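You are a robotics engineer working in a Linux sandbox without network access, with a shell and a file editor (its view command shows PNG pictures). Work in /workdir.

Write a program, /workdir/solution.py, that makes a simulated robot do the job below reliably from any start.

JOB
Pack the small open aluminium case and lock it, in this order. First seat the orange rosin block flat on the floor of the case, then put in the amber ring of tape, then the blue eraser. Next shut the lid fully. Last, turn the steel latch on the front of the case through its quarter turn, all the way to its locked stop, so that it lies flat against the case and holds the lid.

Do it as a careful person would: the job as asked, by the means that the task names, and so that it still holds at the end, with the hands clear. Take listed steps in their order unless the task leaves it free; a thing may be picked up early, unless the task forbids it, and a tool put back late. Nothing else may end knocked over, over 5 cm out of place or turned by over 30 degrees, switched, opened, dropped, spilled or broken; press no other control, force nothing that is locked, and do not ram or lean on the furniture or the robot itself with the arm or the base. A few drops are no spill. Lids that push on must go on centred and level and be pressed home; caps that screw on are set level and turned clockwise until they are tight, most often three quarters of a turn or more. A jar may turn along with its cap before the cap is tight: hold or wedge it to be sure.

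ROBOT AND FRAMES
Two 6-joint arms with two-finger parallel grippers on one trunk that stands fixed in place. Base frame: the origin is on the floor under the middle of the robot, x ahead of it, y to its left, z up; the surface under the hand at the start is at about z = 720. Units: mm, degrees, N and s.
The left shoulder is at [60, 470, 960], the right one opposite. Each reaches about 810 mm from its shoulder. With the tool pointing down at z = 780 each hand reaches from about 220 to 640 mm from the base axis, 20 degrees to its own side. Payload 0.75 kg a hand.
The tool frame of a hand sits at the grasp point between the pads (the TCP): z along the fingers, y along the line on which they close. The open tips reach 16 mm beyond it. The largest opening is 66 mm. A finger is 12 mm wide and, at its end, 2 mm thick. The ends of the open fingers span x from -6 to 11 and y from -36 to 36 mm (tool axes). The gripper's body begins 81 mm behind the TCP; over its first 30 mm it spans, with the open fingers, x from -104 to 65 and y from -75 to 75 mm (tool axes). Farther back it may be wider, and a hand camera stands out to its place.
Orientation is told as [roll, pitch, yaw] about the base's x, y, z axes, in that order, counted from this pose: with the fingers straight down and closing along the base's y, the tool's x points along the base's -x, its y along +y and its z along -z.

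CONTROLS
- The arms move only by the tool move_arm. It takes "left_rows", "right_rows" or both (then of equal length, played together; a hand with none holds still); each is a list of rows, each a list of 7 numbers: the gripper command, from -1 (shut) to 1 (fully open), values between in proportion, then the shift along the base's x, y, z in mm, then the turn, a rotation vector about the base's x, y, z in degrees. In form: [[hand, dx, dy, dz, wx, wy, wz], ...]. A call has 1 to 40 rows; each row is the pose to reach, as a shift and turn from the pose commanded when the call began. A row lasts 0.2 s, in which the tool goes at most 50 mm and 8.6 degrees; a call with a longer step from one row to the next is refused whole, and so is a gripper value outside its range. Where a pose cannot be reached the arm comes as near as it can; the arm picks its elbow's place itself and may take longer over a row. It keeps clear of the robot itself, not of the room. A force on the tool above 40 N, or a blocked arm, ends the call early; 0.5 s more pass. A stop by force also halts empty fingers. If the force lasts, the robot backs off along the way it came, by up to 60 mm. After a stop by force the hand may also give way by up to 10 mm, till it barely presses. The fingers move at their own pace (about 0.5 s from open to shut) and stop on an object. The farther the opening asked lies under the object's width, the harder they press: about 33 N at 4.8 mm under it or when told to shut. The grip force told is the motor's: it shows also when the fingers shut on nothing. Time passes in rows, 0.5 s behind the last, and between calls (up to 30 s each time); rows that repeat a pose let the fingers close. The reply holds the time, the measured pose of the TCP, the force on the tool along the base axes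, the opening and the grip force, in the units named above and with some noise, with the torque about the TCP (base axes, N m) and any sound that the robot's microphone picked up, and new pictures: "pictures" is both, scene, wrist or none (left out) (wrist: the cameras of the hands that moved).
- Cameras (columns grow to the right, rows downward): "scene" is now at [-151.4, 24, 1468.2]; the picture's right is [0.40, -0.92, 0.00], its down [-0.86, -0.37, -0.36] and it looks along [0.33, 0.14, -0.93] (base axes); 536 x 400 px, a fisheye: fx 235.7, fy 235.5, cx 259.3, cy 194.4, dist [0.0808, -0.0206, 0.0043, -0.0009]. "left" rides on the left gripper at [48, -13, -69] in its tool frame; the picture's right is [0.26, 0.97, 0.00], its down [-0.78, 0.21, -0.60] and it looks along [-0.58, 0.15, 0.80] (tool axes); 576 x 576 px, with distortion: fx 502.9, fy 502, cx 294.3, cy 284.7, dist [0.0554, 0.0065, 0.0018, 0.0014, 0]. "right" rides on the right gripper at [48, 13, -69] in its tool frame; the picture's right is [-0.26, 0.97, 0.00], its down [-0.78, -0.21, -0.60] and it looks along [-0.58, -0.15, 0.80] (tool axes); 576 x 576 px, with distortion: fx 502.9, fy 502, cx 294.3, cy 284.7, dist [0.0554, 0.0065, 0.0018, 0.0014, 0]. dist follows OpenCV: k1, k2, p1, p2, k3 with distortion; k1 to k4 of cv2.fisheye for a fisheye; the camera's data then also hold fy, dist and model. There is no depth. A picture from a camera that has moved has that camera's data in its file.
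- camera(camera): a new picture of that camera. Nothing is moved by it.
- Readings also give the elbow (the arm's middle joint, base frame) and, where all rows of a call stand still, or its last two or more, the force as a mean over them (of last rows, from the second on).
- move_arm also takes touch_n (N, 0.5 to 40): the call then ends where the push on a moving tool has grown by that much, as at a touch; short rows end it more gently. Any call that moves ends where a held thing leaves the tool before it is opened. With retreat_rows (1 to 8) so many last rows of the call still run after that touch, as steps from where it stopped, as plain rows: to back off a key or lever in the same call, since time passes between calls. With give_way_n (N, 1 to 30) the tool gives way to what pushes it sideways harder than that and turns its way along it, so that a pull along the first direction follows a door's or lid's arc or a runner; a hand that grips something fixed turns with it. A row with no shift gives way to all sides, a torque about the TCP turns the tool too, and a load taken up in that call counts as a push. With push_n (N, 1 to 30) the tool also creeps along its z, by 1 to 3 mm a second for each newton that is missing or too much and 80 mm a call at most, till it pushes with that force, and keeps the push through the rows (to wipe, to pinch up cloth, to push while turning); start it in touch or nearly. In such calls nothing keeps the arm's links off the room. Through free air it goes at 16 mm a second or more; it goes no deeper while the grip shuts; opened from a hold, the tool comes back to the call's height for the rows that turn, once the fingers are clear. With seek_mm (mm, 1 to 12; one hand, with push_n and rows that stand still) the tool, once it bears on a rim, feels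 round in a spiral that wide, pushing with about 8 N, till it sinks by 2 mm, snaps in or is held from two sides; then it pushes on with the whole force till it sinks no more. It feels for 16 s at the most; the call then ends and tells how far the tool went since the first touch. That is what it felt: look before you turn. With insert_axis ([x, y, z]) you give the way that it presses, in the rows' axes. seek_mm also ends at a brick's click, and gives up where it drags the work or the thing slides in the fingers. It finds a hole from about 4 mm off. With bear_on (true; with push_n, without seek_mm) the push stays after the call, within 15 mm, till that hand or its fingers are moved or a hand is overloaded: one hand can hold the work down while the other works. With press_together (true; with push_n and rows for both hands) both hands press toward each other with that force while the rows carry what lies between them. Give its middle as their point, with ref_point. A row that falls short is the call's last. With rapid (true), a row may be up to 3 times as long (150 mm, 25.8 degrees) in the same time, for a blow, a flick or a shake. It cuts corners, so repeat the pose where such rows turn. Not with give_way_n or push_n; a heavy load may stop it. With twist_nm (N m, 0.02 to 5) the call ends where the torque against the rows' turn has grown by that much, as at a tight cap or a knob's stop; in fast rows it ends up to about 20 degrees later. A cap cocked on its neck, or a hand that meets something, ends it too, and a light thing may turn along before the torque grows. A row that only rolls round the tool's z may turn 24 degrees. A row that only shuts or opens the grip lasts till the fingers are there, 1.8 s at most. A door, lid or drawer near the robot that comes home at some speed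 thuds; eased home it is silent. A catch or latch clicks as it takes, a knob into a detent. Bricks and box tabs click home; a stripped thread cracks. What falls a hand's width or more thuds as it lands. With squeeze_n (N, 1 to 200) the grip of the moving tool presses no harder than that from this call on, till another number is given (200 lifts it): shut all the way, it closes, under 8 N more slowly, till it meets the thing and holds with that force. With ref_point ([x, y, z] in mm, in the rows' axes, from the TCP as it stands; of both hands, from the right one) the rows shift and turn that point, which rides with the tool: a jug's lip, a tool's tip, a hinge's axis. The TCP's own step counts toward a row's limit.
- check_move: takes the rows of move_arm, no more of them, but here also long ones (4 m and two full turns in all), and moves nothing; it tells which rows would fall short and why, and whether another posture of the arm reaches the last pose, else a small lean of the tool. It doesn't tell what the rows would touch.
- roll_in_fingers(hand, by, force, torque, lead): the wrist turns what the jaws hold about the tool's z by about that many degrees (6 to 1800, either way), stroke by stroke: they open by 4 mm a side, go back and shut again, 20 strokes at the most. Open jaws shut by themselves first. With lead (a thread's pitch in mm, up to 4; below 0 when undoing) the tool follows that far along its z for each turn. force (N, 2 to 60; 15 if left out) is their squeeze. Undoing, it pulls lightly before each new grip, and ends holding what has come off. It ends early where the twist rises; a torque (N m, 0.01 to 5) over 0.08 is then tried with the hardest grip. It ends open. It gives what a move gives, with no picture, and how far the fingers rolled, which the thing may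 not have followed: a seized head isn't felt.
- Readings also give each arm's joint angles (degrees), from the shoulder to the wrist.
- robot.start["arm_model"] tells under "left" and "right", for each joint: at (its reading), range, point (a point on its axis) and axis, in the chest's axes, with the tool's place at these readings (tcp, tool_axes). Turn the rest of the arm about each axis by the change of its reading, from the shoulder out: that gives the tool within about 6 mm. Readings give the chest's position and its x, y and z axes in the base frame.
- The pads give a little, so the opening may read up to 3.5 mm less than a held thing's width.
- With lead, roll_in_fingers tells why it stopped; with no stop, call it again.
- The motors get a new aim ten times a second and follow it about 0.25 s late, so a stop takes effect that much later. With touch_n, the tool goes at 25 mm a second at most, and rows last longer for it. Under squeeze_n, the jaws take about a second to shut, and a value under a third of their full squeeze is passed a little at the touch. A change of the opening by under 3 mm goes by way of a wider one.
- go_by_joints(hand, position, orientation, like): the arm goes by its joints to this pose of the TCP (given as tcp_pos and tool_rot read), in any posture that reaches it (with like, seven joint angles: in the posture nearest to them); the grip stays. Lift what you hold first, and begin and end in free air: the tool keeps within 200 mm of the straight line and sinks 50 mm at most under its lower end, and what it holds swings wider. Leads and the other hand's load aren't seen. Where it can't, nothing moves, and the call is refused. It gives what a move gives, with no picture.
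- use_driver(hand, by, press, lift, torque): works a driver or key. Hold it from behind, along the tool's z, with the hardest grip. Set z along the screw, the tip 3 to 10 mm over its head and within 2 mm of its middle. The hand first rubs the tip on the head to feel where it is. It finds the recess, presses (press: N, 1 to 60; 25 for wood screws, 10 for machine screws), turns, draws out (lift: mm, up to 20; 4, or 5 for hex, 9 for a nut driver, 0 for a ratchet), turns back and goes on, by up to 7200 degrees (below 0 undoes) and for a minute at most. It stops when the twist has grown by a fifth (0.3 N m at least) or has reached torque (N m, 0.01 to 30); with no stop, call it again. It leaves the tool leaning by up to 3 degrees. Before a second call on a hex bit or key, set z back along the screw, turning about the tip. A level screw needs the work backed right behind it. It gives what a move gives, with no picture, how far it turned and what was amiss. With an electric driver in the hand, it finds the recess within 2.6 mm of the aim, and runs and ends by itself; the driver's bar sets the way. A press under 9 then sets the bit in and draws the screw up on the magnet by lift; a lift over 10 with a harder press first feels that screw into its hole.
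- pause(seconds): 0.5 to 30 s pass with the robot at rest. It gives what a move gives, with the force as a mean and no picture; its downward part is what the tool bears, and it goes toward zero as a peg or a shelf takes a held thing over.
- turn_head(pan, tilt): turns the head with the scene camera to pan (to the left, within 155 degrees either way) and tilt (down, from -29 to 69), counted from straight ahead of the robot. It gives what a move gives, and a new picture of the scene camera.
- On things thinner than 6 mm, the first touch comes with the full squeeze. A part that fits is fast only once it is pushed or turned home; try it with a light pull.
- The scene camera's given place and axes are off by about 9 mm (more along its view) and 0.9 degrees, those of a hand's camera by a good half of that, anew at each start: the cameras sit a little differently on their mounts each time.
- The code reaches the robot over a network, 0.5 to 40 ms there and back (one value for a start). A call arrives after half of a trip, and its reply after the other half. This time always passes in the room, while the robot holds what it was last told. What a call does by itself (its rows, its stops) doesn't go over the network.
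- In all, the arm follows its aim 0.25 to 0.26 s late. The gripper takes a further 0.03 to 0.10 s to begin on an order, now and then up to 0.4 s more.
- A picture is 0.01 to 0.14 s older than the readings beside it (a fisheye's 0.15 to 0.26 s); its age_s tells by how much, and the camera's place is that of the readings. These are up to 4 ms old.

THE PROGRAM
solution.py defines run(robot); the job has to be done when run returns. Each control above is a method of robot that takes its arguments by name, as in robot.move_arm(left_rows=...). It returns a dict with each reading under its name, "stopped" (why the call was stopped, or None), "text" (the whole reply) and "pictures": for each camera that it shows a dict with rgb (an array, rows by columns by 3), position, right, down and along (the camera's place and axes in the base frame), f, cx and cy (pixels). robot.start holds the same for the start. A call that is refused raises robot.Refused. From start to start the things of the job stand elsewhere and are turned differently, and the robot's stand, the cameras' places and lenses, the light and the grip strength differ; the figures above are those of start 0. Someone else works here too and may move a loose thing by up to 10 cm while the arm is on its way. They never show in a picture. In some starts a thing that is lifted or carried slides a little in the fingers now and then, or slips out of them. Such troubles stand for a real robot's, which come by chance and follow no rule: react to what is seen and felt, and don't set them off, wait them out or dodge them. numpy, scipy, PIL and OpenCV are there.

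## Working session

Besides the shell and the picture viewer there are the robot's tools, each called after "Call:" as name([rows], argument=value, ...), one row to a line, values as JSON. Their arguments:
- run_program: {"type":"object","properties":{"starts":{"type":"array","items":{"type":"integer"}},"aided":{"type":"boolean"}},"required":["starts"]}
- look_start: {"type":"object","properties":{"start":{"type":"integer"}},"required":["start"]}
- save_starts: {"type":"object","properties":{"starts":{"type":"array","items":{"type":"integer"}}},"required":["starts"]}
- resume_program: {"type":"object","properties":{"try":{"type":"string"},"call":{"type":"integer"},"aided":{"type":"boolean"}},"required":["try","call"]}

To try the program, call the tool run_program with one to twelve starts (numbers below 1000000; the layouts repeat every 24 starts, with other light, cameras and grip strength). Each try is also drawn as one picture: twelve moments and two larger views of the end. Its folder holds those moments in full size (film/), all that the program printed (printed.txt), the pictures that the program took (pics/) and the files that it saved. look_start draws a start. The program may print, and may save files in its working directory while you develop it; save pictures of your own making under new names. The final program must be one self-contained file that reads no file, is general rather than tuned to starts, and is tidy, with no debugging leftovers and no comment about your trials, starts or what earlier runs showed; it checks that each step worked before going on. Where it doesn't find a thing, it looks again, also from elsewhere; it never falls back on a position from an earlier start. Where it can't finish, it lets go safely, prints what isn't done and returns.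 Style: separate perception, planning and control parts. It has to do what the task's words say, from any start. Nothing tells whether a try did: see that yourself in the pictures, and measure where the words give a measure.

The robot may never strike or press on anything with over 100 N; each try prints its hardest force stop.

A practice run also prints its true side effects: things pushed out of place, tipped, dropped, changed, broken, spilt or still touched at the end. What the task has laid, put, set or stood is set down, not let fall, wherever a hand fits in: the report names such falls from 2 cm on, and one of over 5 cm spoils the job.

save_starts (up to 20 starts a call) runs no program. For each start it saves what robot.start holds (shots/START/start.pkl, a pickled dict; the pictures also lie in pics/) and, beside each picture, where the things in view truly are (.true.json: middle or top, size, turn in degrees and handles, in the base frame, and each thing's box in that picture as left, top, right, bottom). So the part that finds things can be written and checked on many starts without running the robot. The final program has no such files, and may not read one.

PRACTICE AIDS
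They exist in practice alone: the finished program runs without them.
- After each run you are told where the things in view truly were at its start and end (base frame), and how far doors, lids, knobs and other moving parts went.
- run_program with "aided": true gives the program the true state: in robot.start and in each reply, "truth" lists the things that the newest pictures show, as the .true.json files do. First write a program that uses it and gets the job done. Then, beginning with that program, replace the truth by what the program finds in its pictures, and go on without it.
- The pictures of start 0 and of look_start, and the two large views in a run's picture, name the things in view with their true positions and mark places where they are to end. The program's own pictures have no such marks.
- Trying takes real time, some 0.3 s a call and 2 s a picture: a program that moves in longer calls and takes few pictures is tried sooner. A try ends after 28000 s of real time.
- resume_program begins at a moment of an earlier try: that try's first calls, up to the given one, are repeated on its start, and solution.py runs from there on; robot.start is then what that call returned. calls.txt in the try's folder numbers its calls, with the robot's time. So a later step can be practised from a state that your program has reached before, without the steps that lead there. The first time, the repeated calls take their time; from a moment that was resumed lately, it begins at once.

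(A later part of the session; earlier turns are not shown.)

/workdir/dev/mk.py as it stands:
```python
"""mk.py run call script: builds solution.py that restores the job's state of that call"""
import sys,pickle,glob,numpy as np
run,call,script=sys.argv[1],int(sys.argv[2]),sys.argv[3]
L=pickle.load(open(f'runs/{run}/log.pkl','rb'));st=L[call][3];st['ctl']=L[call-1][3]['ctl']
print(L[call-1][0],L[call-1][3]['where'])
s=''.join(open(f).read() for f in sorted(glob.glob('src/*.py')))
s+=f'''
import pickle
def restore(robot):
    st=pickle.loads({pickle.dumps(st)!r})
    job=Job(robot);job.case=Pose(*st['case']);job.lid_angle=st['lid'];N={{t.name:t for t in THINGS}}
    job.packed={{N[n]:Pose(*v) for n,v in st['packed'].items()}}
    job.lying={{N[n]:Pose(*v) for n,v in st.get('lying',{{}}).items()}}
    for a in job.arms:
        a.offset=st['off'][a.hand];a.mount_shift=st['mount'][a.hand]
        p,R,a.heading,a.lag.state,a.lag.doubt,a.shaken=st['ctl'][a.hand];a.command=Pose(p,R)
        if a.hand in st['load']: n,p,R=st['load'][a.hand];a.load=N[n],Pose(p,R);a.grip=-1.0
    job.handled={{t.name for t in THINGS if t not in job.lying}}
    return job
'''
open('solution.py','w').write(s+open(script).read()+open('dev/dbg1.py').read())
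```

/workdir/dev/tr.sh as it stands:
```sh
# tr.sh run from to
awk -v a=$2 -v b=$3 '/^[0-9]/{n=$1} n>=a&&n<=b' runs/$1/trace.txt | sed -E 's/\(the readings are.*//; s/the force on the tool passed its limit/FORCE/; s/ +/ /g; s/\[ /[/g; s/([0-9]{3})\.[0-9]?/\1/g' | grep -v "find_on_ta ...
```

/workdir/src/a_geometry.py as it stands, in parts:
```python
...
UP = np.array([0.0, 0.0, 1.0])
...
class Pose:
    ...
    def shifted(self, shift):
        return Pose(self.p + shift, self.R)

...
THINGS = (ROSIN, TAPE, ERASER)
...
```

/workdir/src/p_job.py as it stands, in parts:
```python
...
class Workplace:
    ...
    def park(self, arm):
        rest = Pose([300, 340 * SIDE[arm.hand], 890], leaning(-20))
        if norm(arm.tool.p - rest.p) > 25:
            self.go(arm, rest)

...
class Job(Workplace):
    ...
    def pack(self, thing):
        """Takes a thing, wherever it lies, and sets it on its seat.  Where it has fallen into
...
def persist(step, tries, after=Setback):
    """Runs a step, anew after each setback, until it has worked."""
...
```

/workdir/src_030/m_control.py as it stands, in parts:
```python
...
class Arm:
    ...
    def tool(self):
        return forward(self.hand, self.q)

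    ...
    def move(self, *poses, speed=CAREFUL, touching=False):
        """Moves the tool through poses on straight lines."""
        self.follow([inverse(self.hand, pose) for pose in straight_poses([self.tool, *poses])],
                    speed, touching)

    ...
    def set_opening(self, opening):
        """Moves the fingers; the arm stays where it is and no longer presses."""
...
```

Call:
run_program(starts=[61,62,63,64,66,67], aided=true)

```text
start 61: the program ran to its end; ended at 542 s after 213 calls; force stops 0; side effects: none; picture: runs/033_start61/film.png
truly, at the start (base frame, mm): rosin block middle [388.0, -53.0, 728.0], turned 174.0 degrees; amber tape roll middle [332.0, 82.0, 726.0], turned -9.0 degrees; blue eraser middle [389.0, 172.0, 724.0], turned -129.0 degrees; parts case lid middle [537.0, 0.0, 805.0], turned to 100.0 degrees (shut 0.0, open 100.0); parts case latch middle [415.0, 0.0, 743.0], turned to 80.0 degrees (shut 0.0, open 80.0); parts case handle middle [554.0, 0.0, 817.0], turned to 0.0 degrees (shut 0.0, open 178.0); aluminium parts case middle [470.0, 0.0, 745.0], turned -90.0 degrees; glass screen guard middle [602.0, 171.0, 720.0], turned 142.0 degrees; repair book cover middle [595.0, 338.0, 734.0], turned to -0.0 degrees (shut 0.0, open 180.0); repair book middle [595.0, 338.0, 727.0], turned 86.0 degrees; sealed cleaner tin middle [679.0, 74.0, 788.0], turned 83.0 degrees; lamp lower arm middle [789.0, 208.0, 942.0], turned to -0.0 degrees (shut -15.0, open 35.0); steel parts dish middle [540.0, 455.0, 728.0], turned 90.0 degrees; navy curtain middle [575.0, -482.0, 1033.0], its own corners [[555.0, -649.0, 153.0], [583.0, -308.0, 154.0], [587.0, -305.0, 1910.0], [569.0, -650.0, 1910.0]],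 2% lying open; white wiping rag middle [693.0, 213.0, 724.0], its own corners [[693.0, 115.0, 721.0], [628.0, 207.0, 721.0], [696.0, 307.0, 721.0], [631.0, 221.0, 723.0]], 58% lying open; alcohol bottle cap middle [719.0, -152.0, 822.0], turned 72.0 degrees
truly, at the end (base frame, mm): parts case lid middle [474.0, -3.0, 792.0], turned to -0.0 degrees (shut 0.0, open 100.0); parts case latch middle [431.0, -2.0, 756.0], turned to 0.1 degrees (shut 0.0, open 80.0); steel parts dish middle [540.0, 455.0, 728.0], turned 90.0 degrees; repair book cover middle [595.0, 338.0, 734.0], turned to -0.0 degrees (shut 0.0, open 180.0); repair book middle [595.0, 338.0, 727.0], turned 86.0 degrees; navy curtain middle [575.0, -482.0, 1033.0], its own corners [[555.0, -649.0, 153.0], [583.0, -308.0, 154.0], [587.0, -305.0, 1910.0], [569.0, -650.0, 1910.0]], 2% lying open; heating mat plug middle [490.0, 640.0, 753.0], turned 90.0 degrees; glass screen guard middle [602.0, 171.0, 720.0], turned 142.0 degrees; parts case handle middle [458.0, -3.0, 806.0], turned to -0.0 degrees (shut 0.0, open 178.0); aluminium parts case middle [474.0, -3.0, 745.0], turned -92.0 degrees; toothpick pot cap middle [709.0, -226.0, 784.0], turned 90.0 degrees; white wiping rag middle [693.0, 213.0, 724.0], its own corners [[693.0, 115.0, 721.0], [628.0, 207.0, 721.0], [696.0, 307.0, 721.0], [631.0, 221.0, 723.0]], 58% lying open; desk lamp cord middle [711.0, 427.0, 731.0]
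truly, parts that move: parts case lid turns from 0 (shut) to 100 (open) degrees: 100 at the start, -0 to 100 on the way, -0 at the end; parts case latch turns from 0 (shut) to 80 (open) degrees: 80 at the start, 0.1 to 80 on the way, 0.1 at the end; parts case handle turns from 0 (shut) to 178 (open) degrees: 0 at the start, 0 to 0.1 on the way, -0 at the end; repair book cover turns from 0 (shut) to 180 (open) degrees: -0 at the start, -0 to -0 on the way, -0 at the end; lamp lower arm turns from -15 (shut) to 35 (open) degrees: -0 at the start, -0 to -0 on the way, -0 at the end; nipper handle turns from 0 (shut) to 28 (open) degrees: -0 at the start, -0 to -0 on the way, -0 at the end
the rosin block is no longer where it was; trying again
injected; trying again
the rosin block has left the fingers; trying again
injected; trying again
the eraser has left the fingers; trying again
The eraser is in the case, but not seen to lie flat.
The case is packed, shut and locked.

start 62: the program ran to its end; ended at 287 s after 124 calls; force stops 0; side effects: none; picture: runs/033_start62/film.png
truly, at the start (base frame, mm): rosin block middle [366.0, -133.0, 728.0], turned -147.0 degrees; amber tape roll middle [321.0, 1.0, 726.0], turned -41.0 degrees; blue eraser middle [440.0, 199.0, 724.0], turned -41.0 degrees; parts case lid middle [537.0, -50.0, 805.0], turned to 100.0 degrees (shut 0.0, open 100.0); parts case latch middle [415.0, -50.0, 743.0], turned to 80.0 degrees (shut 0.0, open 80.0); parts case handle middle [554.0, -50.0, 817.0], turned to 0.0 degrees (shut 0.0, open 178.0); aluminium parts case middle [470.0, -50.0, 745.0], turned -90.0 degrees; alcohol bottle cap middle [719.0, -202.0, 822.0], turned 72.0 degrees; sealed cleaner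 tin middle [679.0, 23.0, 788.0], turned 83.0 degrees
truly, at the end (base frame, mm): parts case lid middle [473.0, -52.0, 792.0], turned to -0.0 degrees (shut 0.0, open 100.0); parts case latch middle [430.0, -51.0, 756.0], turned to 0.1 degrees (shut 0.0, open 80.0); steel parts dish middle [540.0, 405.0, 728.0], turned 90.0 degrees; parts case handle middle [458.0, -52.0, 806.0], turned to -0.0 degrees (shut 0.0, open 178.0); repair book cover middle [595.0, 288.0, 734.0], turned to -0.0 degrees (shut 0.0, open 180.0); heating mat plug middle [490.0, 590.0, 753.0], turned 90.0 degrees; repair book middle [595.0, 288.0, 727.0], turned 86.0 degrees; navy curtain middle [574.0, -532.0, 1033.0], its own corners [[554.0, -699.0, 153.0], [583.0, -358.0, 154.0], [587.0, -355.0, 1910.0], [569.0, -700.0, 1910.0]], 2% lying open; aluminium parts case middle [473.0, -52.0, 745.0], turned -92.0 degrees; desk lamp plug middle [620.0, 470.0, 753.0], turned 90.0 degrees; glass screen guard middle [602.0, 121.0, 720.0], turned 142.0 degrees; toothpick pot cap middle [709.0, -276.0, 784.0], turned 90.0 degrees; toothpick middle [705.0, -265.0, 753.0], turned 90.0 degrees; toothpick middle [709.0, -273.0, 753.0], turned 90.0 degrees; toothpick pot middle [709.0, -276.0, 752.0], turned 90.0 degrees; toothpick middle [718.0, -269.0, 753.0], turned 90.0 degrees
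truly, parts that move: parts case lid turns from 0 (shut) to 100 (open) degrees: 100 at the start, -0 to 100 on the way, -0 at the end; parts case latch turns from 0 (shut) to 80 (open) degrees: 80 at the start, 0.1 to 80 on the way, 0.1 at the end; parts case handle turns from 0 (shut) to 178 (open) degrees: 0 at the start, 0 to 0.1 on the way, -0 at the end; repair book cover turns from 0 (shut) to 180 (open) degrees: -0 at the start, -0 to -0 on the way, -0 at the end; nipper handle turns from 0 (shut) to 28 (open) degrees: -0 at the start, -0 to -0 on the way, -0 at the end; lamp lower arm turns from -15 (shut) to 35 (open) degrees: -0 at the start, -0 to -0 on the way, -0 at the end
The case is packed, shut and locked.

start 63: the program ran to its end; ended at 361 s after 166 calls; force stops 0; side effects: none; picture: runs/033_start63/film.png
truly, at the start (base frame, mm): rosin block middle [296.0, -125.0, 728.0], turned 63.0 degrees; amber tape roll middle [338.0, 155.0, 726.0], turned -64.0 degrees; blue eraser middle [419.0, 144.0, 724.0], turned 149.0 degrees; parts case lid middle [537.0, 0.0, 805.0], turned to 100.0 degrees (shut 0.0, open 100.0); parts case latch middle [415.0, 0.0, 743.0], turned to 80.0 degrees (shut 0.0, open 80.0); parts case handle middle [554.0, 0.0, 817.0], turned to 0.0 degrees (shut 0.0, open 178.0); aluminium parts case middle [470.0, 0.0, 745.0], turned -90.0 degrees; alcohol bottle cap middle [719.0, -152.0, 822.0], turned 72.0 degrees; glass screen guard middle [602.0, 171.0, 720.0], turned 142.0 degrees; navy curtain middle [574.0, -482.0, 1033.0], its own corners [[554.0, -649.0, 153.0], [583.0, -308.0, 154.0], [587.0, -305.0, 1910.0], [569.0, -650.0, 1910.0]], 2% lying open; toothpick pot cap middle [709.0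, -226.0, 784.0], turned 90.0 degrees; sealed cleaner tin middle [679.0, 73.0, 788.0], turned 83.0 degrees; toothpick middle [700.0, -229.0, 753.0], turned 90.0 degrees; repair book cover middle [595.0, 338.0, 734.0], turned to -0.0 degrees (shut 0.0, open 180.0)
truly, at the end (base frame, mm): parts case lid middle [474.0, -3.0, 792.0], turned to -0.0 degrees (shut 0.0, open 100.0); parts case latch middle [432.0, -2.0, 756.0], turned to 0.1 degrees (shut 0.0, open 80.0); steel parts dish middle [540.0, 455.0, 728.0], turned 90.0 degrees; repair book cover middle [595.0, 338.0, 734.0], turned to -0.0 degrees (shut 0.0, open 180.0); navy curtain middle [574.0, -482.0, 1033.0], its own corners [[554.0, -649.0, 153.0], [583.0, -308.0, 154.0], [587.0, -305.0, 1910.0], [569.0, -650.0, 1910.0]], 2% lying open; repair book middle [595.0, 338.0, 727.0], turned 86.0 degrees; heating mat plug middle [490.0, 640.0, 753.0], turned 90.0 degrees; parts case handle middle [459.0, -2.0, 806.0], turned to -0.0 degrees (shut 0.0, open 178.0); glass screen guard middle [602.0, 171.0, 720.0], turned 142.0 degrees; aluminium parts case middle [474.0, -3.0, 745.0], turned -91.0 degrees; toothpick pot cap middle [709.0, -226.0, 784.0], turned 90.0 degrees; toothpick middle [704.0, -222.0, 753.0], turned 90.0 degrees; toothpick middle [705.0, -215.0, 753.0], turned 90.0 degrees; white wiping rag middle [693.0, 213.0, 724.0], its own corners [[693.0, 114.0, 721.0], [629.0, 206.0, 721.0], [696.0, 307.0, 721.0], [631.0, 221.0, 723.0]], 58% lying open; toothpick middle [709.0, -223.0, 753.0], turned 90.0 degrees; toothpick pot middle [709.0, -226.0, 752.0], turned 90.0 degrees
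truly, parts that move: parts case lid turns from 0 (shut) to 100 (open) degrees: 100 at the start, -0 to 100 on the way, -0 at the end; parts case latch turns from 0 (shut) to 80 (open) degrees: 80 at the start, 0.1 to 80 on the way, 0.1 at the end; parts case handle turns from 0 (shut) to 178 (open) degrees: 0 at the start, 0 to 0.2 on the way, -0 at the end; repair book cover turns from 0 (shut) to 180 (open) degrees: -0 at the start, -0 to -0 on the way, -0 at the end; nipper handle turns from 0 (shut) to 28 (open) degrees: -0 at the start, -0 to -0 on the way, -0 at the end; lamp swivel turns from -70 (shut) to 70 (open) degrees: -0 at the start, -0 to -0 on the way, -0 at the end
injected; trying again
the ring of tape has left the fingers; trying again
the eraser is no longer where it was; trying again
injected; trying again
the eraser has left the fingers; trying again
The case is packed, shut and locked.

start 64: the program ran to its end; ended at 319 s after 132 calls; force stops 0; side effects: none; picture: runs/033_start64/film.png
truly, at the start (base frame, mm): rosin block middle [295.0, -82.0, 728.0], turned 90.0 degrees; parts case top [420.0, 0.0, 723.0], turned -90.0 degrees; amber tape roll middle [246.0, 52.0, 726.0], turned -59.0 degrees; blue eraser middle [292.0, 182.0, 724.0], turned 112.0 degrees; parts case lid middle [487.0, 0.0, 805.0], turned to 100.0 degrees (shut 0.0, open 100.0); parts case latch middle [365.0, 0.0, 743.0], turned to 80.0 degrees (shut 0.0, open 80.0); navy curtain middle [524.0, -482.0, 1033.0], its own corners [[504.0, -649.0, 153.0], [533.0, -308.0, 154.0], [537.0, -305.0, 1910.0], [519.0, -650.0, 1910.0]], 2% lying open; aluminium parts case middle [420.0, 0.0, 745.0], turned -90.0 degrees; alcohol bottle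 cap middle [669.0, -152.0, 822.0], turned 72.0 degrees; toothpick pot cap middle [659.0, -226.0, 784.0], turned 90.0 degrees; toothpick middle [650.0, -229.0, 753.0], turned 90.0 degrees; toothpick middle [654.0, -222.0, 753.0], turned 90.0 degrees; toothpick middle [655.0, -215.0, 753.0], turned 90.0 degrees; glass screen guard middle [552.0, 171.0, 720.0], turned 142.0 degrees; toothpick pot middle [659.0, -226.0, 752.0], turned 90.0 degrees; toothpick middle [664.0, -236.0, 753.0], turned 90.0 degrees
truly, at the end (base frame, mm): parts case lid middle [425.0, -5.0, 792.0], turned to -0.0 degrees (shut 0.0, open 100.0); parts case latch middle [383.0, -3.0, 756.0], turned to 0.1 degrees (shut 0.0, open 80.0); steel parts dish middle [490.0, 455.0, 728.0], turned 90.0 degrees; repair book cover middle [545.0, 338.0, 734.0], turned to -0.0 degrees (shut 0.0, open 180.0); repair book middle [545.0, 338.0, 727.0], turned 86.0 degrees; navy curtain middle [524.0, -482.0, 1033.0], its own corners [[504.0, -649.0, 153.0], [533.0, -308.0, 154.0], [537.0, -305.0, 1910.0], [519.0, -650.0, 1910.0]], 2% lying open; glass screen guard middle [552.0, 171.0, 720.0], turned 142.0 degrees; heating mat plug middle [440.0, 640.0, 753.0], turned 90.0 degrees; parts case handle middle [410.0, -4.0, 806.0], turned to -0.0 degrees (shut 0.0, open 178.0); aluminium parts case middle [425.0, -5.0, 745.0], turned -92.0 degrees; toothpick pot cap middle [659.0, -226.0, 784.0], turned 90.0 degrees; white wiping rag middle [643.0, 213.0, 724.0], its own corners [[643.0, 114.0, 721.0], [579.0, 206.0, 721.0], [646.0, 307.0, 721.0], [581.0, 221.0, 723.0]], 58% lying open; desk lamp cord middle [661.0, 427.0, 731.0]; alcohol bottle cap middle [669.0, -152.0, 822.0], turned 72.0 degrees; alcohol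 bottle middle [669.0, -152.0, 766.0], turned 72.0 degrees; sealed cleaner tin middle [629.0, 73.0, 788.0], turned 83.0 degrees
truly, parts that move: parts case lid turns from 0 (shut) to 100 (open) degrees: 100 at the start, -0 to 100 on the way, -0 at the end; parts case latch turns from 0 (shut) to 80 (open) degrees: 80 at the start, 0.1 to 80 on the way, 0.1 at the end; repair book cover turns from 0 (shut) to 180 (open) degrees: -0 at the start, -0 to -0 on the way, -0 at the end; parts case handle turns from 0 (shut) to 178 (open) degrees: 0 at the start, 0 to 0.1 on the way, -0 at the end; nipper handle turns from 0 (shut) to 28 (open) degrees: -0 at the start, -0 to -0 on the way, -0 at the end; lamp lower arm turns from -15 (shut) to 35 (open) degrees: -0 at the start, -0 to -0 on the way, -0 at the end
injected; trying again
the eraser has left the fingers; trying again
the eraser is no longer where it was; trying again
The case is packed, shut and locked.

start 66: the program ran to its end; ended at 343 s after 156 calls; force stops 0; side effects: none; picture: runs/033_start66/film.png
truly, at the start (base frame, mm): rosin block middle [282.0, -163.0, 728.0], turned 77.0 degrees; parts case top [420.0, 50.0, 723.0], turned -90.0 degrees; amber tape roll middle [246.0, -62.0, 726.0], turned 132.0 degrees; parts case lid middle [487.0, 50.0, 805.0], turned to 100.0 degrees (shut 0.0, open 100.0); parts case latch middle [365.0, 50.0, 743.0], turned to 80.0 degrees (shut 0.0, open 80.0); parts case handle middle [504.0, 50.0, 817.0], turned to 0.0 degrees (shut 0.0, open 178.0); aluminium parts case middle [420.0, 50.0, 745.0], turned -90.0 degrees; sealed cleaner tin middle [629.0, 123.0, 788.0], turned 83.0 degrees; glass screen guard middle [552.0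, 221.0, 720.0], turned 142.0 degrees; navy curtain middle [524.0, -432.0, 1033.0], its own corners [[504.0, -599.0, 153.0], [533.0, -258.0, 154.0], [537.0, -255.0, 1910.0], [519.0, -600.0, 1910.0]], 2% lying open
truly, at the end (base frame, mm): parts case lid middle [423.0, 48.0, 792.0], turned to -0.0 degrees (shut 0.0, open 100.0); parts case latch middle [381.0, 49.0, 756.0], turned to 0.1 degrees (shut 0.0, open 80.0); navy curtain middle [524.0, -432.0, 1033.0], its own corners [[504.0, -599.0, 153.0], [533.0, -258.0, 154.0], [537.0, -255.0, 1910.0], [519.0, -600.0, 1910.0]], 2% lying open; repair book cover middle [545.0, 388.0, 734.0], turned to -0.0 degrees (shut 0.0, open 180.0); repair book middle [545.0, 388.0, 727.0], turned 86.0 degrees; parts case handle middle [408.0, 48.0, 806.0], turned to -0.0 degrees (shut 0.0, open 178.0); glass screen guard middle [552.0, 221.0, 720.0], turned 142.0 degrees; aluminium parts case middle [423.0, 48.0, 745.0], turned -91.0 degrees; desk lamp plug middle [570.0, 570.0, 753.0], turned 90.0 degrees; white wiping rag middle [643.0, 263.0, 724.0], its own corners [[643.0, 164.0, 721.0], [579.0, 256.0, 721.0], [646.0, 357.0, 721.0], [581.0, 271.0, 723.0]], 58% lying open; heating mat plug middle [440.0, 690.0, 753.0], turned 90.0 degrees; sealed cleaner tin middle [629.0, 123.0, 788.0], turned 83.0 degrees; toothpick pot cap middle [659.0, -176.0, 784.0], turned 90.0 degrees; desk lamp cord middle [661.0, 477.0, 731.0]; lamp swivel middle [718.0, 288.0, 767.0], turned to -0.0 degrees (shut -70.0, open 70.0)
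truly, parts that move: parts case lid turns from 0 (shut) to 100 (open) degrees: 100 at the start, -0 to 100 on the way, -0 at the end; parts case latch turns from 0 (shut) to 80 (open) degrees: 80 at the start, 0.1 to 80 on the way, 0.1 at the end; parts case handle turns from 0 (shut) to 178 (open) degrees: 0 at the start, 0 to 0.2 on the way, -0 at the end; repair book cover turns from 0 (shut) to 180 (open) degrees: -0 at the start, -0 to -0 on the way, -0 at the end; nipper handle turns from 0 (shut) to 28 (open) degrees: -0 at the start, -0 to -0 on the way, -0 at the end; lamp swivel turns from -70 (shut) to 70 (open) degrees: -0 at the start, -0 to -0 on the way, -0 at the end
injected; trying again
the rosin block has left the fingers; trying again
injected; trying again
the ring of tape has left the fingers; trying again
The case is packed, shut and locked.

start 67: the program ran to its end; ended at 406 s after 182 calls; force stops 0; side effects: none; picture: runs/033_start67/film.png
truly, at the start (base frame, mm): rosin block middle [413.0, -232.0, 728.0], turned 50.0 degrees; blue eraser middle [440.0, 107.0, 724.0], turned -171.0 degrees; parts case lid middle [537.0, 0.0, 805.0], turned to 100.0 degrees (shut 0.0, open 100.0); parts case latch middle [415.0, 0.0, 743.0], turned to 80.0 degrees (shut 0.0, open 80.0); parts case handle middle [554.0, 0.0, 817.0], turned to 0.0 degrees (shut 0.0, open 178.0); aluminium parts case middle [470.0, 0.0, 745.0], turned -90.0 degrees; glass screen guard middle [602.0, 171.0, 720.0], turned 142.0 degrees; alcohol bottle cap middle [719.0, -152.0, 822.0], turned 72.0 degrees; navy curtain middle [574.0, -482.0, 1033.0], its own corners [[554.0, -649.0, 153.0], [583.0, -308.0, 154.0], [587.0, -305.0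, 1910.0], [569.0, -650.0, 1910.0]], 2% lying open; sealed cleaner tin middle [679.0, 73.0, 788.0], turned 83.0 degrees; repair book cover middle [595.0, 338.0, 734.0], turned to -0.0 degrees (shut 0.0, open 180.0); repair book middle [595.0, 338.0, 727.0], turned 86.0 degrees; toothpick pot cap middle [709.0, -226.0, 784.0], turned 90.0 degrees
truly, at the end (base frame, mm): parts case lid middle [473.0, -2.0, 792.0], turned to -0.0 degrees (shut 0.0, open 100.0); parts case latch middle [430.0, -1.0, 756.0], turned to 0.1 degrees (shut 0.0, open 80.0); repair book cover middle [595.0, 338.0, 734.0], turned to -0.0 degrees (shut 0.0, open 180.0); navy curtain middle [574.0, -482.0, 1033.0], its own corners [[554.0, -649.0, 153.0], [583.0, -308.0, 154.0], [587.0, -305.0, 1910.0], [569.0, -650.0, 1910.0]], 2% lying open; repair book middle [595.0, 338.0, 727.0], turned 86.0 degrees; heating mat plug middle [490.0, 640.0, 753.0], turned 90.0 degrees; glass screen guard middle [602.0, 171.0, 720.0], turned 142.0 degrees; parts case handle middle [457.0, -2.0, 806.0], turned to -0.0 degrees (shut 0.0, open 178.0); aluminium parts case middle [473.0, -2.0, 745.0], turned -92.0 degrees; toothpick pot cap middle [709.0, -226.0, 784.0], turned 90.0 degrees; white wiping rag middle [693.0, 213.0, 724.0], its own corners [[693.0, 114.0, 721.0], [629.0, 206.0, 721.0], [696.0, 307.0, 721.0], [631.0, 221.0, 723.0]], 58% lying open; toothpick middle [705.0, -215.0, 753.0], turned 90.0 degrees; desk lamp cord middle [711.0, 427.0, 731.0]
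truly, parts that move: parts case lid turns from 0 (shut) to 100 (open) degrees: 100 at the start, -0 to 100 on the way, -0 at the end; parts case latch turns from 0 (shut) to 80 (open) degrees: 80 at the start, 0.1 to 80 on the way, 0.1 at the end; parts case handle turns from 0 (shut) to 178 (open) degrees: 0 at the start, 0 to 0.1 on the way, -0 at the end; repair book cover turns from 0 (shut) to 180 (open) degrees: -0 at the start, -0 to -0 on the way, -0 at the end; nipper handle turns from 0 (shut) to 28 (open) degrees: -0 at the start, -0 to -0 on the way, -0 at the end; lamp swivel turns from -70 (shut) to 70 (open) degrees: -0 at the start, -0 to -0 on the way, -0 at the end; lamp lower arm turns from -15 (shut) to 35 (open) degrees: -0 at the start, -0 to -0 on the way, -0 at the end
injected; trying again
the rosin block has left the fingers; trying again
injected; trying again
the ring of tape has left the fingers; trying again
the ring of tape has to be laid down and taken anew; trying again
the ring of tape stood on a narrow side; trying again
the case is not where it was; trying again
The case is packed, shut and locked.
```

```bash
cd /workdir && python3 dev/sm.py 033; grep -n "INJECT\|SETBACK" runs/033_start61/trace.txt runs/033_start67/trace.txt | cut -c1-120; awk '/INJECT ring/{f=1} f' runs/033_start67/trace.txt | sed -E 's/ +/ /g; s/\[ /[/g; s/([0-9]{3})\.[0-9]?/\1/g' | cut -c1-170 | head -120
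```

```text
033_61 mnt 83 91 | case 87 cal 1.6 | held 0.03 3.5 3.4 2.0 | take 1.7 low 3.5 | in 98 88 | latch 79 -1 tc | rosin ('731', 't0') case 470,0,0 472,-3,-2 474,-3,-2
      SETBACK the rosin block is no longer where it was
      SETBACK injected
      SETBACK the rosin block has left the fingers
      SETBACK injected
      SETBACK the eraser has left the fingers
      Fmax [(28, 62, '106'), (27, 68, '59'), (27, 61, '11')] qmin (8, 47, '75')
      last seen | rosin 480,1,731 y-86 t0 | tape 477,1,745 y-48 t0 | eraser 467,34,731 y-159 t90
033_62 mnt 80 80 80 80 | case 78 cal 1.8 | held 0.84 1.5 1.9 1.8 | take 1.7 low 2.3 | in 91  83  84 | latch 79 -1 tc | rosin ('731', 't0') case 470,-50,0 472,-52,-2 473,-52,-2
      Fmax [(26, 65, '120'), (26, 65, '102'), (25, 62, '112')] qmin (14, 51, '98')
      last seen | rosin 476,-52,731 y-92 t0 | tape 477,-53,745 y-78 t0 | eraser 479,-54,755 y-31 t0
033_63 mnt 78 78 68 68 | case 87 cal 1.7 | held 0.26 14.7 2.7 27.4 | take 1.9 low 2.7 | in 67  89 90 | latch 78 -1 tc | rosin ('731', 't0') case 470,0,0 471,-2,-2 474,-3,-1
      SETBACK injected
      SETBACK the ring of tape has left the fingers
      SETBACK the eraser is no longer where it was
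      SETBACK injected
      SETBACK the eraser has left the fingers
      Fmax [(28, 63, '90'), (25, 61, '75'), (24, 62, '56')] qmin (24, 51, '54')
      last seen | rosin 484,4,731 y95 t0 | tape 488,1,745 y-61 t0 | eraser 481,3,755 y-180 t0
033_64 mnt 78 78 63 65 63 63 | case 69 cal 2.6 | held 0.18 13.1 5.5 1.8 | take 1.9 low 1.8 | in 76 82 | latch 80 -1 tc | rosin ('731', 't0') case 420,0,0 423,-4,-3 425,-5,-2
      SETBACK injected
      SETBACK the eraser has left the fingers
      SETBACK the eraser is no longer where it was
      Fmax [(29, 63, '82'), (25, 70, '70'), (23, 69, '67')] qmin (5, 55, '51')
      last seen | rosin 425,-5,731 y95 t0 | tape 427,-5,745 y170 t0 | eraser 413,20,744 y-147 t44
033_66 mnt 69 69 91 | case 69 cal 1.9 | held 0.18 7.2 7.9 16.1 | take 1.2 low 2.1 | in 93 80  76 | latch 79 -1 tc | rosin ('731', 't180') case 420,50,0 421,50,0 422,48,-2 423,48,-1
      SETBACK injected
      SETBACK the rosin block has left the fingers
      SETBACK injected
      SETBACK the ring of tape has left the fingers
      Fmax [(27, 58, '44'), (25, 65, '7'), (25, 64, '48')] qmin (9, 57, '45')
      last seen | rosin 428,43,731 y89 t180 | tape 428,44,745 y-94 t0 | eraser 422,49,755 y1 t0
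033_67 mnt 76 76 97 | case 77 cal 1.0 | held 0.16 11.6 3.5 31.0 | take 2.8 low 2.9 | in 0/0/0 0/0 86  82 | latch 79 -1 tc | rosin ('731', 't0') case 470,0,0 472,-2,-2 473,-2,-2
      SETBACK injected
      SETBACK the rosin block has left the fingers
      SETBACK injected
      SETBACK the ring of tape has left the fingers
      SETBACK the ring of tape has to be laid down and taken anew
      SETBACK the ring of tape stood on a narrow side
      SETBACK the case is not where it was
      Fmax [(26, 62, '129'), (26, 61, '9'), (25, 61, '135')] qmin (9, 53, '45')
      last seen | rosin 470,-15,731 y105 t0 | tape 465,-13,745 y62 t180 | eraser 472,-18,755 y178 t0
runs/033_start61/trace.txt:56:SETBACK the rosin block is no longer where it was
runs/033_start61/trace.txt:88:INJECT rosin block bring_over_seat/travel/go 29 48
runs/033_start61/trace.txt:90:SETBACK injected
runs/033_start61/trace.txt:95:SETBACK the rosin block has left the fingers
runs/033_start61/trace.txt:173:INJECT eraser bring_over_seat/travel/go 13 19
runs/033_start61/trace.txt:175:SETBACK injected
runs/033_start61/trace.txt:180:SETBACK the eraser has left the fingers
runs/033_start67/trace.txt:66:INJECT rosin block bring_over_seat/travel/go 22 33
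runs/033_start67/trace.txt:68:SETBACK injected
runs/033_start67/trace.txt:73:SETBACK the rosin block has left the fingers
runs/033_start67/trace.txt:96:INJECT ring of tape bring_over_seat/travel/go 18 29
runs/033_start67/trace.txt:98:SETBACK injected
runs/033_start67/trace.txt:103:SETBACK the ring of tape has left the fingers
runs/033_start67/trace.txt:120:SETBACK the ring of tape has to be laid down and taken anew
runs/033_start67/trace.txt:135:SETBACK the ring of tape stood on a narrow side
runs/033_start67/trace.txt:157:SETBACK the case is not where it was
INJECT ring of tape bring_over_seat/travel/go 18 29
 dropped at [385 33.4 808] opening 0.1
SETBACK injected
63 159s l set_in_case/bring_over_seat/travel/go to [466 -9. 797] miss [-81. 42.4 11.5] w 0.1 q76 F20
64 161s l set_in_case/bring_over_seat/draw_up to [385 33.4 820] miss [1.3 -0.6 0.1] w 0.1 q74 F8
65 PIC l tape=386,11,740 y33 t90;
 find_held 0.19 [11.6 0.3 1.1] [0.5 31. -0.5]
SETBACK the ring of tape has left the fingers
67 165s l locate/view_case/travel/go to [389 44.8 871] miss [-1.3 0.3 0.5] w 66.0 q68 F9
68 PIC l
 fit_case 0.87
 find_on_table ring of tape h40 0.85 [387 12.1 740] 33
 find_on_table eraser h8 0.58 [440 108 723] 9
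 colour_in_case False
 plan_tipping None
 plan_pick ('left', 'lean 20', np.float64(58.30000000000004)) False
69 171s l lay_flat/close_in/travel/go to [371 35.7 788 ] miss [-1.5 1.5 -0.4] w 66.0 q92 F22
70 PIC l
 find_on_table ring of tape h40 0.89 [386 11.7 740] 32
72 175s l lay_flat/close_in to [381 19.6 753] miss [-1.6 -0.7 0.5] w 57.9 q86 F19
73 PIC l
 find_on_table ring of tape h40 0.88 [386 11.5 739] 32
74 178s l lay_flat/take to [386 11.5 736] miss [-0.2 0.8 -0.2] w 57.9 q83 F12
77 183s l lay_flat/take to [373 31.8 768] miss [0.2 0.4 -2. ] w 38.8 q90 F10
SETBACK the ring of tape has to be laid down and taken anew
78 187s l empty_hands/lay_aside/travel/go to [330 210 766] miss [-0.6 0.1 -0.2] w 38.8 q121 F17
79 189s l empty_hands/lay_aside/lower to [330 210 758] miss [-0.1 0.3 1.5] w 38.8 q121 F14
80 190s l empty_hands/lay_aside/lower to [330 210 745] miss [0.5 0.3 -0.4] w 38.8 q120 F14
81 192s l empty_hands/lay_aside/lower to [330 210 731] miss [0.8 -0.5 3.8] w 38.8 q120 F24
83 196s l empty_hands/lay_aside/let_go to [330 210 785 ] miss [1.1 -0.5 -0.1] w 43.6 q120 F11
85 202s l empty_hands/view_case/travel/go to [355 -5.7 836] miss [0.6 1.2 0.6] w 65.6 q76 F22
86 PIC l
 fit_case 0.91
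87 206s l locate/survey/scan/travel/go to [281 226 937] miss [0.1 -0.7 2. ] w 65.6 q102 F16
88 PIC l tape=333,209,740 y-20 t90;
 find_on_table ring of tape h40 0.75 [333 210 739] -19
 plan_tipping left
90 211s l lay_flat/travel/go to [340 231 785 ] miss [-1.7 -1.1 -0.6] w 0.0 q116 F8
91 216s l lay_flat to [329 199 747] miss [0.9 1.8 -1. ] w 0.0 q113 F15
SETBACK the ring of tape stood on a narrow side
93 220s l locate/survey/scan/travel/go to [281 226 937] miss [2. 0. -1.8] w 66.1 q103 F10
94 PIC l tape=327,189,726 y56 t180;
 find_on_table ring of tape h12 0.87 [327 190 725] -17
 plan_pick ('left', 'lean 15', np.float64(58.3)) True
95 224s l close_in/travel/go to [304 197 778] miss [-0.3 2.2 -0.9] w 66.1 q127 F8
96 PIC l
 find_on_table ring of tape h12 0.89 [327 188 724] 12
 find_on_table eraser h8 0.96 [443 105 722] 9
98 229s l close_in to [320 191 741] miss [-1.4 1.7 -1. ] w 57.8 q124 F13
99 PIC l
 find_on_table ring of tape h12 0.87 [328 189 724] 0
 find_on_table eraser h8 0.78 [443 105 722] 9
100 233s l take to [328 189 724] miss [-1.6 -0. -0.1] w 57.8 q122 F14
103 237s l take to [328 189 756] miss [-0. 1.2 -1.3] w 38.7 q122 F17
104 PIC l tape=328,190,757 y56 t180;
 find_held 0.77 [1. 0.3 -0.9] [0.1 1.6 -0.1]
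105 243s l set_in_case/bring_over_seat/travel/go to [463 -9.6 796] miss [-0.2 2.5 -1. ] w 38.7 q59 F6
106 245s l set_in_case/bring_over_seat to [463 -9.6 790] miss [-0.6 1.6 -2.9] w 38.7 q59 F5
107 PIC l tape=462,-9,790 y58 t166;
 find_held 0.85 [1.2 0.2 -1.7] [0.5 1.2 -0.1]
 case_in_place False
SETBACK the case is not where it was
108 251s l empty_hands/lay_aside/travel/go to [328 150 755] miss [-0.2 -1.5 -0.4] w 38.7 q115 F8
109 253s l empty_hands/lay_aside/lower to [328 150 747] miss [-0.1 0.8 0.6] w 38.7 q116 F6
110 255s l empty_hands/lay_aside/lower to [328 150 734] miss [0.5 0.6 -0.2] w 38.7 q115 F14
111 257s l empty_hands/lay_aside/lower to [328 150 720] miss [1.8 -0.7 3.8] w 38.7 q115 F18
113 261s l empty_hands/lay_aside/let_go to [330 150 785 ] miss [-0.3 1.2 0.1] w 46.0 q115 F11
115 265s l empty_hands/view_case/travel/go to [355 -6. 836] miss [1.4 -0.1 -0.1] w 65.9 q75 F22
116 PIC l
 fit_case 0.90
117 268s l locate/survey/scan/travel/go to [281 91.9 937] miss [1. -1.1 1.2] w 65.9 q75 F8
118 PIC l tape=331,150,726 y53 t180;
 find_on_table ring of tape h12 0.85 [331 150 725] -8
 find_on_table eraser h8 0.84 [441 109 723] 9
 plan_pick ('left', 'lean 15', np.float64(58.3)) True
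119 273s l close_in/travel/go to [309 159 778] miss [-0.3 0.6 0.5] w 65.9 q120 F17
120 PIC l
 find_on_table ring of tape h12 0.90 [331 149 724] -3
 find_on_table eraser h8 0.96 [443 106 722] 9
122 278s l close_in to [324 152 741] miss [-0.9 0.7 0.1] w 57.8 q117 F13
123 PIC l
 find_on_table ring of tape h12 0.88 [331 149 724] -1
 find_on_table eraser h8 0.96 [443 106 722] 9
124 281s l take to [331 149 724 ] miss [0.8 -0.9 0.7] w 57.8 q115 F8
127 286s l take to [331 149 756 ] miss [0.4 -0.1 -2.2] w 39.2 q115 F18
128 PIC l tape=330,150,755 y53 t180;
 find_held 0.79 [0.8 0.4 -1. ] [-0.1 2.4 0.1]
129 292s l set_in_case/bring_over_seat/travel/go to [465 -10. 797] miss [-1. 1.6 -0.2] w 39.2 q62 F26
130 293s l set_in_case/bring_over_seat to [465 -10. 791] miss [0.5 -0.7 0.7] w 39.2 q61 F16
131 PIC l tape=463,-11,793 y61 t168;
 find_held 0.87 [1.2 0.1 -2. ] [0.5 1.8 -0.1]
 case_in_place True
132 296s l set_in_case/lower to [465 -10. 771] miss [0.3 -0.4 -0.1] w 39.2 q62 F9
133 298s l set_in_case/lower to [465 -10. 758] miss [-1.5 -0.1 -2.7] w 39.2 q62 F5
134 300s l set_in_case/lower to [465 -10. 744] miss [-0.7 -0.9 2.7] w 39.2 q62 F8
135 301s l set_in_case/lower to [465 -10. 740] miss [1.9 -2.9 6.8] w 39.2 q61 F25
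137 305s l let_go to [467 -12.6 785 ] miss [-0.2 0. 0.4] w 45.8 q61 F9
139 308s l locate/view_case/travel/go to [389 44.1 871] miss [0.6 2. 0.2] w 65.9 q68 F15
140 PIC l rosin=467,-13,731 y108 t0; tape=464,-12,745 y62 t180;
 fit_case 0.85
 find_in_case 0.45 [474 -15.2 729] h12
 find_in_case 0.86 [465 -10.6 746] h12
 find_on_table eraser h8 0.58 [440 108 723] 9
 colour_in_case False
 plan_pick ('left', 'lean 32', np.float64(33.6)) True
141 315s l close_in/travel/go to [402 102 768] miss [-0.5 -0.1 -0.4] w 65.9 q96 F7
142 PIC l
 find_on_table eraser h8 0.97 [441 107 723] 9
144 318s l close_in to [428 106 739] miss [-1.3 -1. -1.3] w 33.9 q92 F16
145 PIC l
 find_on_table eraser h8 0.85 [440 107 724] 9
146 320s l take to [440 107 725] miss [0.3 -0.4 0.1] w 33.9 q90 F17
149 324s l take to [440 107 757] miss [-0.6 -2.8 0.6] w 14.7 q90 F19
150 PIC l eraser=439,104,757 y-171 t1;
 find_held 0.92 [-0.2 0.3 -0.7] [0.1 0.2 0.1]
151 329s l set_in_case/bring_over_seat/travel/go to [468 -10.5 792] miss [-1.4 2.9 -2.9] w 14.7 q59 F13
152 331s l set_in_case/bring_over_seat to [468 -10.5 786] miss [-0.2 1.3 -1.1] w 14.7 q59 F5
153 PIC l eraser=467,-11,784 y-180 t4;
 find_held 0.93 [1. -0.4 -3.5] [-0.1 1.6 0.1]
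 case_in_place True
```

```bash
cd /workdir && bash dev/tr.sh 033_start62 60 80 | grep -n "PIC\|lower" ; cat > dev/rim.py <<'E'

def run(robot):
    job=restore(robot)
    arm=next(a for a in job.arms if a.load)
    th,ih=arm.load
    now=(arm.tool@ih).p
    goal=arm.tool.shifted(job.case(OFF)-now)
    arm.move(arm.tool.shifted(15*UP),goal)
    arm.set_opening(th.size[1]+12);arm.move(goal.shifted(25*UP));arm.set_opening(0)
    try:
        for t in THINGS:
            if t not in job.packed: persist(lambda: job.pack(t), 9)
        persist(job.shut_lid,4);persist(job.lock_latch,4)
    except Setback as e: print('GAVE UP',e)
    for a in job.arms: job.park(a)
E
```

```text
2:62 PIC r
6:67 PIC r tape=320,0,756 y-41 t0;
10:70 PIC r tape=474,-48,789 y-77 t1;
13:71 163s r set_in_case/lower to [476 -50.8 779 ] miss [-0.9 0.9 -0.9] w 39.0 q64 F5
14:72 165s r set_in_case/lower to [476 -50.8 765 ] miss [-0.2 -0.4 -1.9] w 39.0 q64 F9
15:73 167s r set_in_case/lower to [476 -50.8 752 ] miss [0.8 0.5 0.6] w 39.0 q63 F17
16:74 169s r set_in_case/lower to [476 -50.8 738 ] miss [1.9 0.9 5. ] w 39.0 q64 F9
20:80 PIC r rosin=473,-50,731 y-90 t0; tape=472,-50,745 y-77 t0;
```

```bash
cd /workdir && python3 dev/mk.py 033_start62 67 dev/rim.py && echo "OFF=[-29,22,70]" >> solution.py
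```

```text
camera set_in_case/bring_over_seat/check_load
```

Call:
resume_program(try="033_start62", call=67, aided=true)

```text
start 62: the program ran to its end; ended at 412 s after 115 calls; force stops 0; side effects: none; picture: runs/034_start62/film.png
truly, at the start (base frame, mm): rosin block middle [366.0, -133.0, 728.0], turned -147.0 degrees; amber tape roll middle [321.0, 1.0, 726.0], turned -41.0 degrees; blue eraser middle [440.0, 199.0, 724.0], turned -41.0 degrees; parts case lid middle [537.0, -50.0, 805.0], turned to 100.0 degrees (shut 0.0, open 100.0); parts case latch middle [415.0, -50.0, 743.0], turned to 80.0 degrees (shut 0.0, open 80.0); parts case handle middle [554.0, -50.0, 817.0], turned to 0.0 degrees (shut 0.0, open 178.0); aluminium parts case middle [470.0, -50.0, 745.0], turned -90.0 degrees; alcohol bottle cap middle [719.0, -202.0, 822.0], turned 72.0 degrees; sealed cleaner tin middle [679.0, 23.0, 788.0], turned 83.0 degrees
truly, at the end (base frame, mm): parts case lid middle [475.0, -49.0, 792.0], turned to -0.0 degrees (shut 0.0, open 100.0); parts case latch middle [433.0, -46.0, 756.0], turned to 0.1 degrees (shut 0.0, open 80.0); steel parts dish middle [540.0, 405.0, 728.0], turned 90.0 degrees; repair book cover middle [595.0, 288.0, 734.0], turned to -0.0 degrees (shut 0.0, open 180.0); heating mat plug middle [490.0, 590.0, 753.0], turned 90.0 degrees; parts case handle middle [460.0, -48.0, 806.0], turned to -0.0 degrees (shut 0.0, open 178.0); repair book middle [595.0, 288.0, 727.0], turned 86.0 degrees; navy curtain middle [574.0, -532.0, 1033.0], its own corners [[554.0, -699.0, 153.0], [583.0, -358.0, 154.0], [587.0, -355.0, 1910.0], [569.0, -700.0, 1910.0]], 2% lying open; desk lamp plug middle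 [620.0, 470.0, 753.0], turned 90.0 degrees; aluminium parts case middle [475.0, -49.0, 745.0], turned -93.0 degrees; glass screen guard middle [602.0, 121.0, 720.0], turned 142.0 degrees; toothpick pot cap middle [709.0, -276.0, 784.0], turned 90.0 degrees; toothpick middle [705.0, -265.0, 753.0], turned 90.0 degrees; toothpick pot middle [709.0, -276.0, 752.0], turned 90.0 degrees; toothpick middle [718.0, -269.0, 753.0], turned 90.0 degrees; desk lamp cord middle [711.0, 377.0, 731.0]
truly, parts that move: parts case lid turns from 0 (shut) to 100 (open) degrees: 100 at the start, -0 to 100 on the way, -0 at the end; parts case latch turns from 0 (shut) to 80 (open) degrees: 80 at the start, 0.1 to 80 on the way, 0.1 at the end; parts case handle turns from 0 (shut) to 178 (open) degrees: 0 at the start, 0 to 0.3 on the way, -0 at the end; repair book cover turns from 0 (shut) to 180 (open) degrees: -0 at the start, -0 to -0 on the way, -0 at the end; nipper handle turns from 0 (shut) to 28 (open) degrees: -0 at the start, -0 to -0 on the way, -0 at the end; lamp lower arm turns from -15 (shut) to 35 (open) degrees: -0 at the start, -0 to -0 on the way, -0 at the end
the eraser did not come to rest on its seat; trying again
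```

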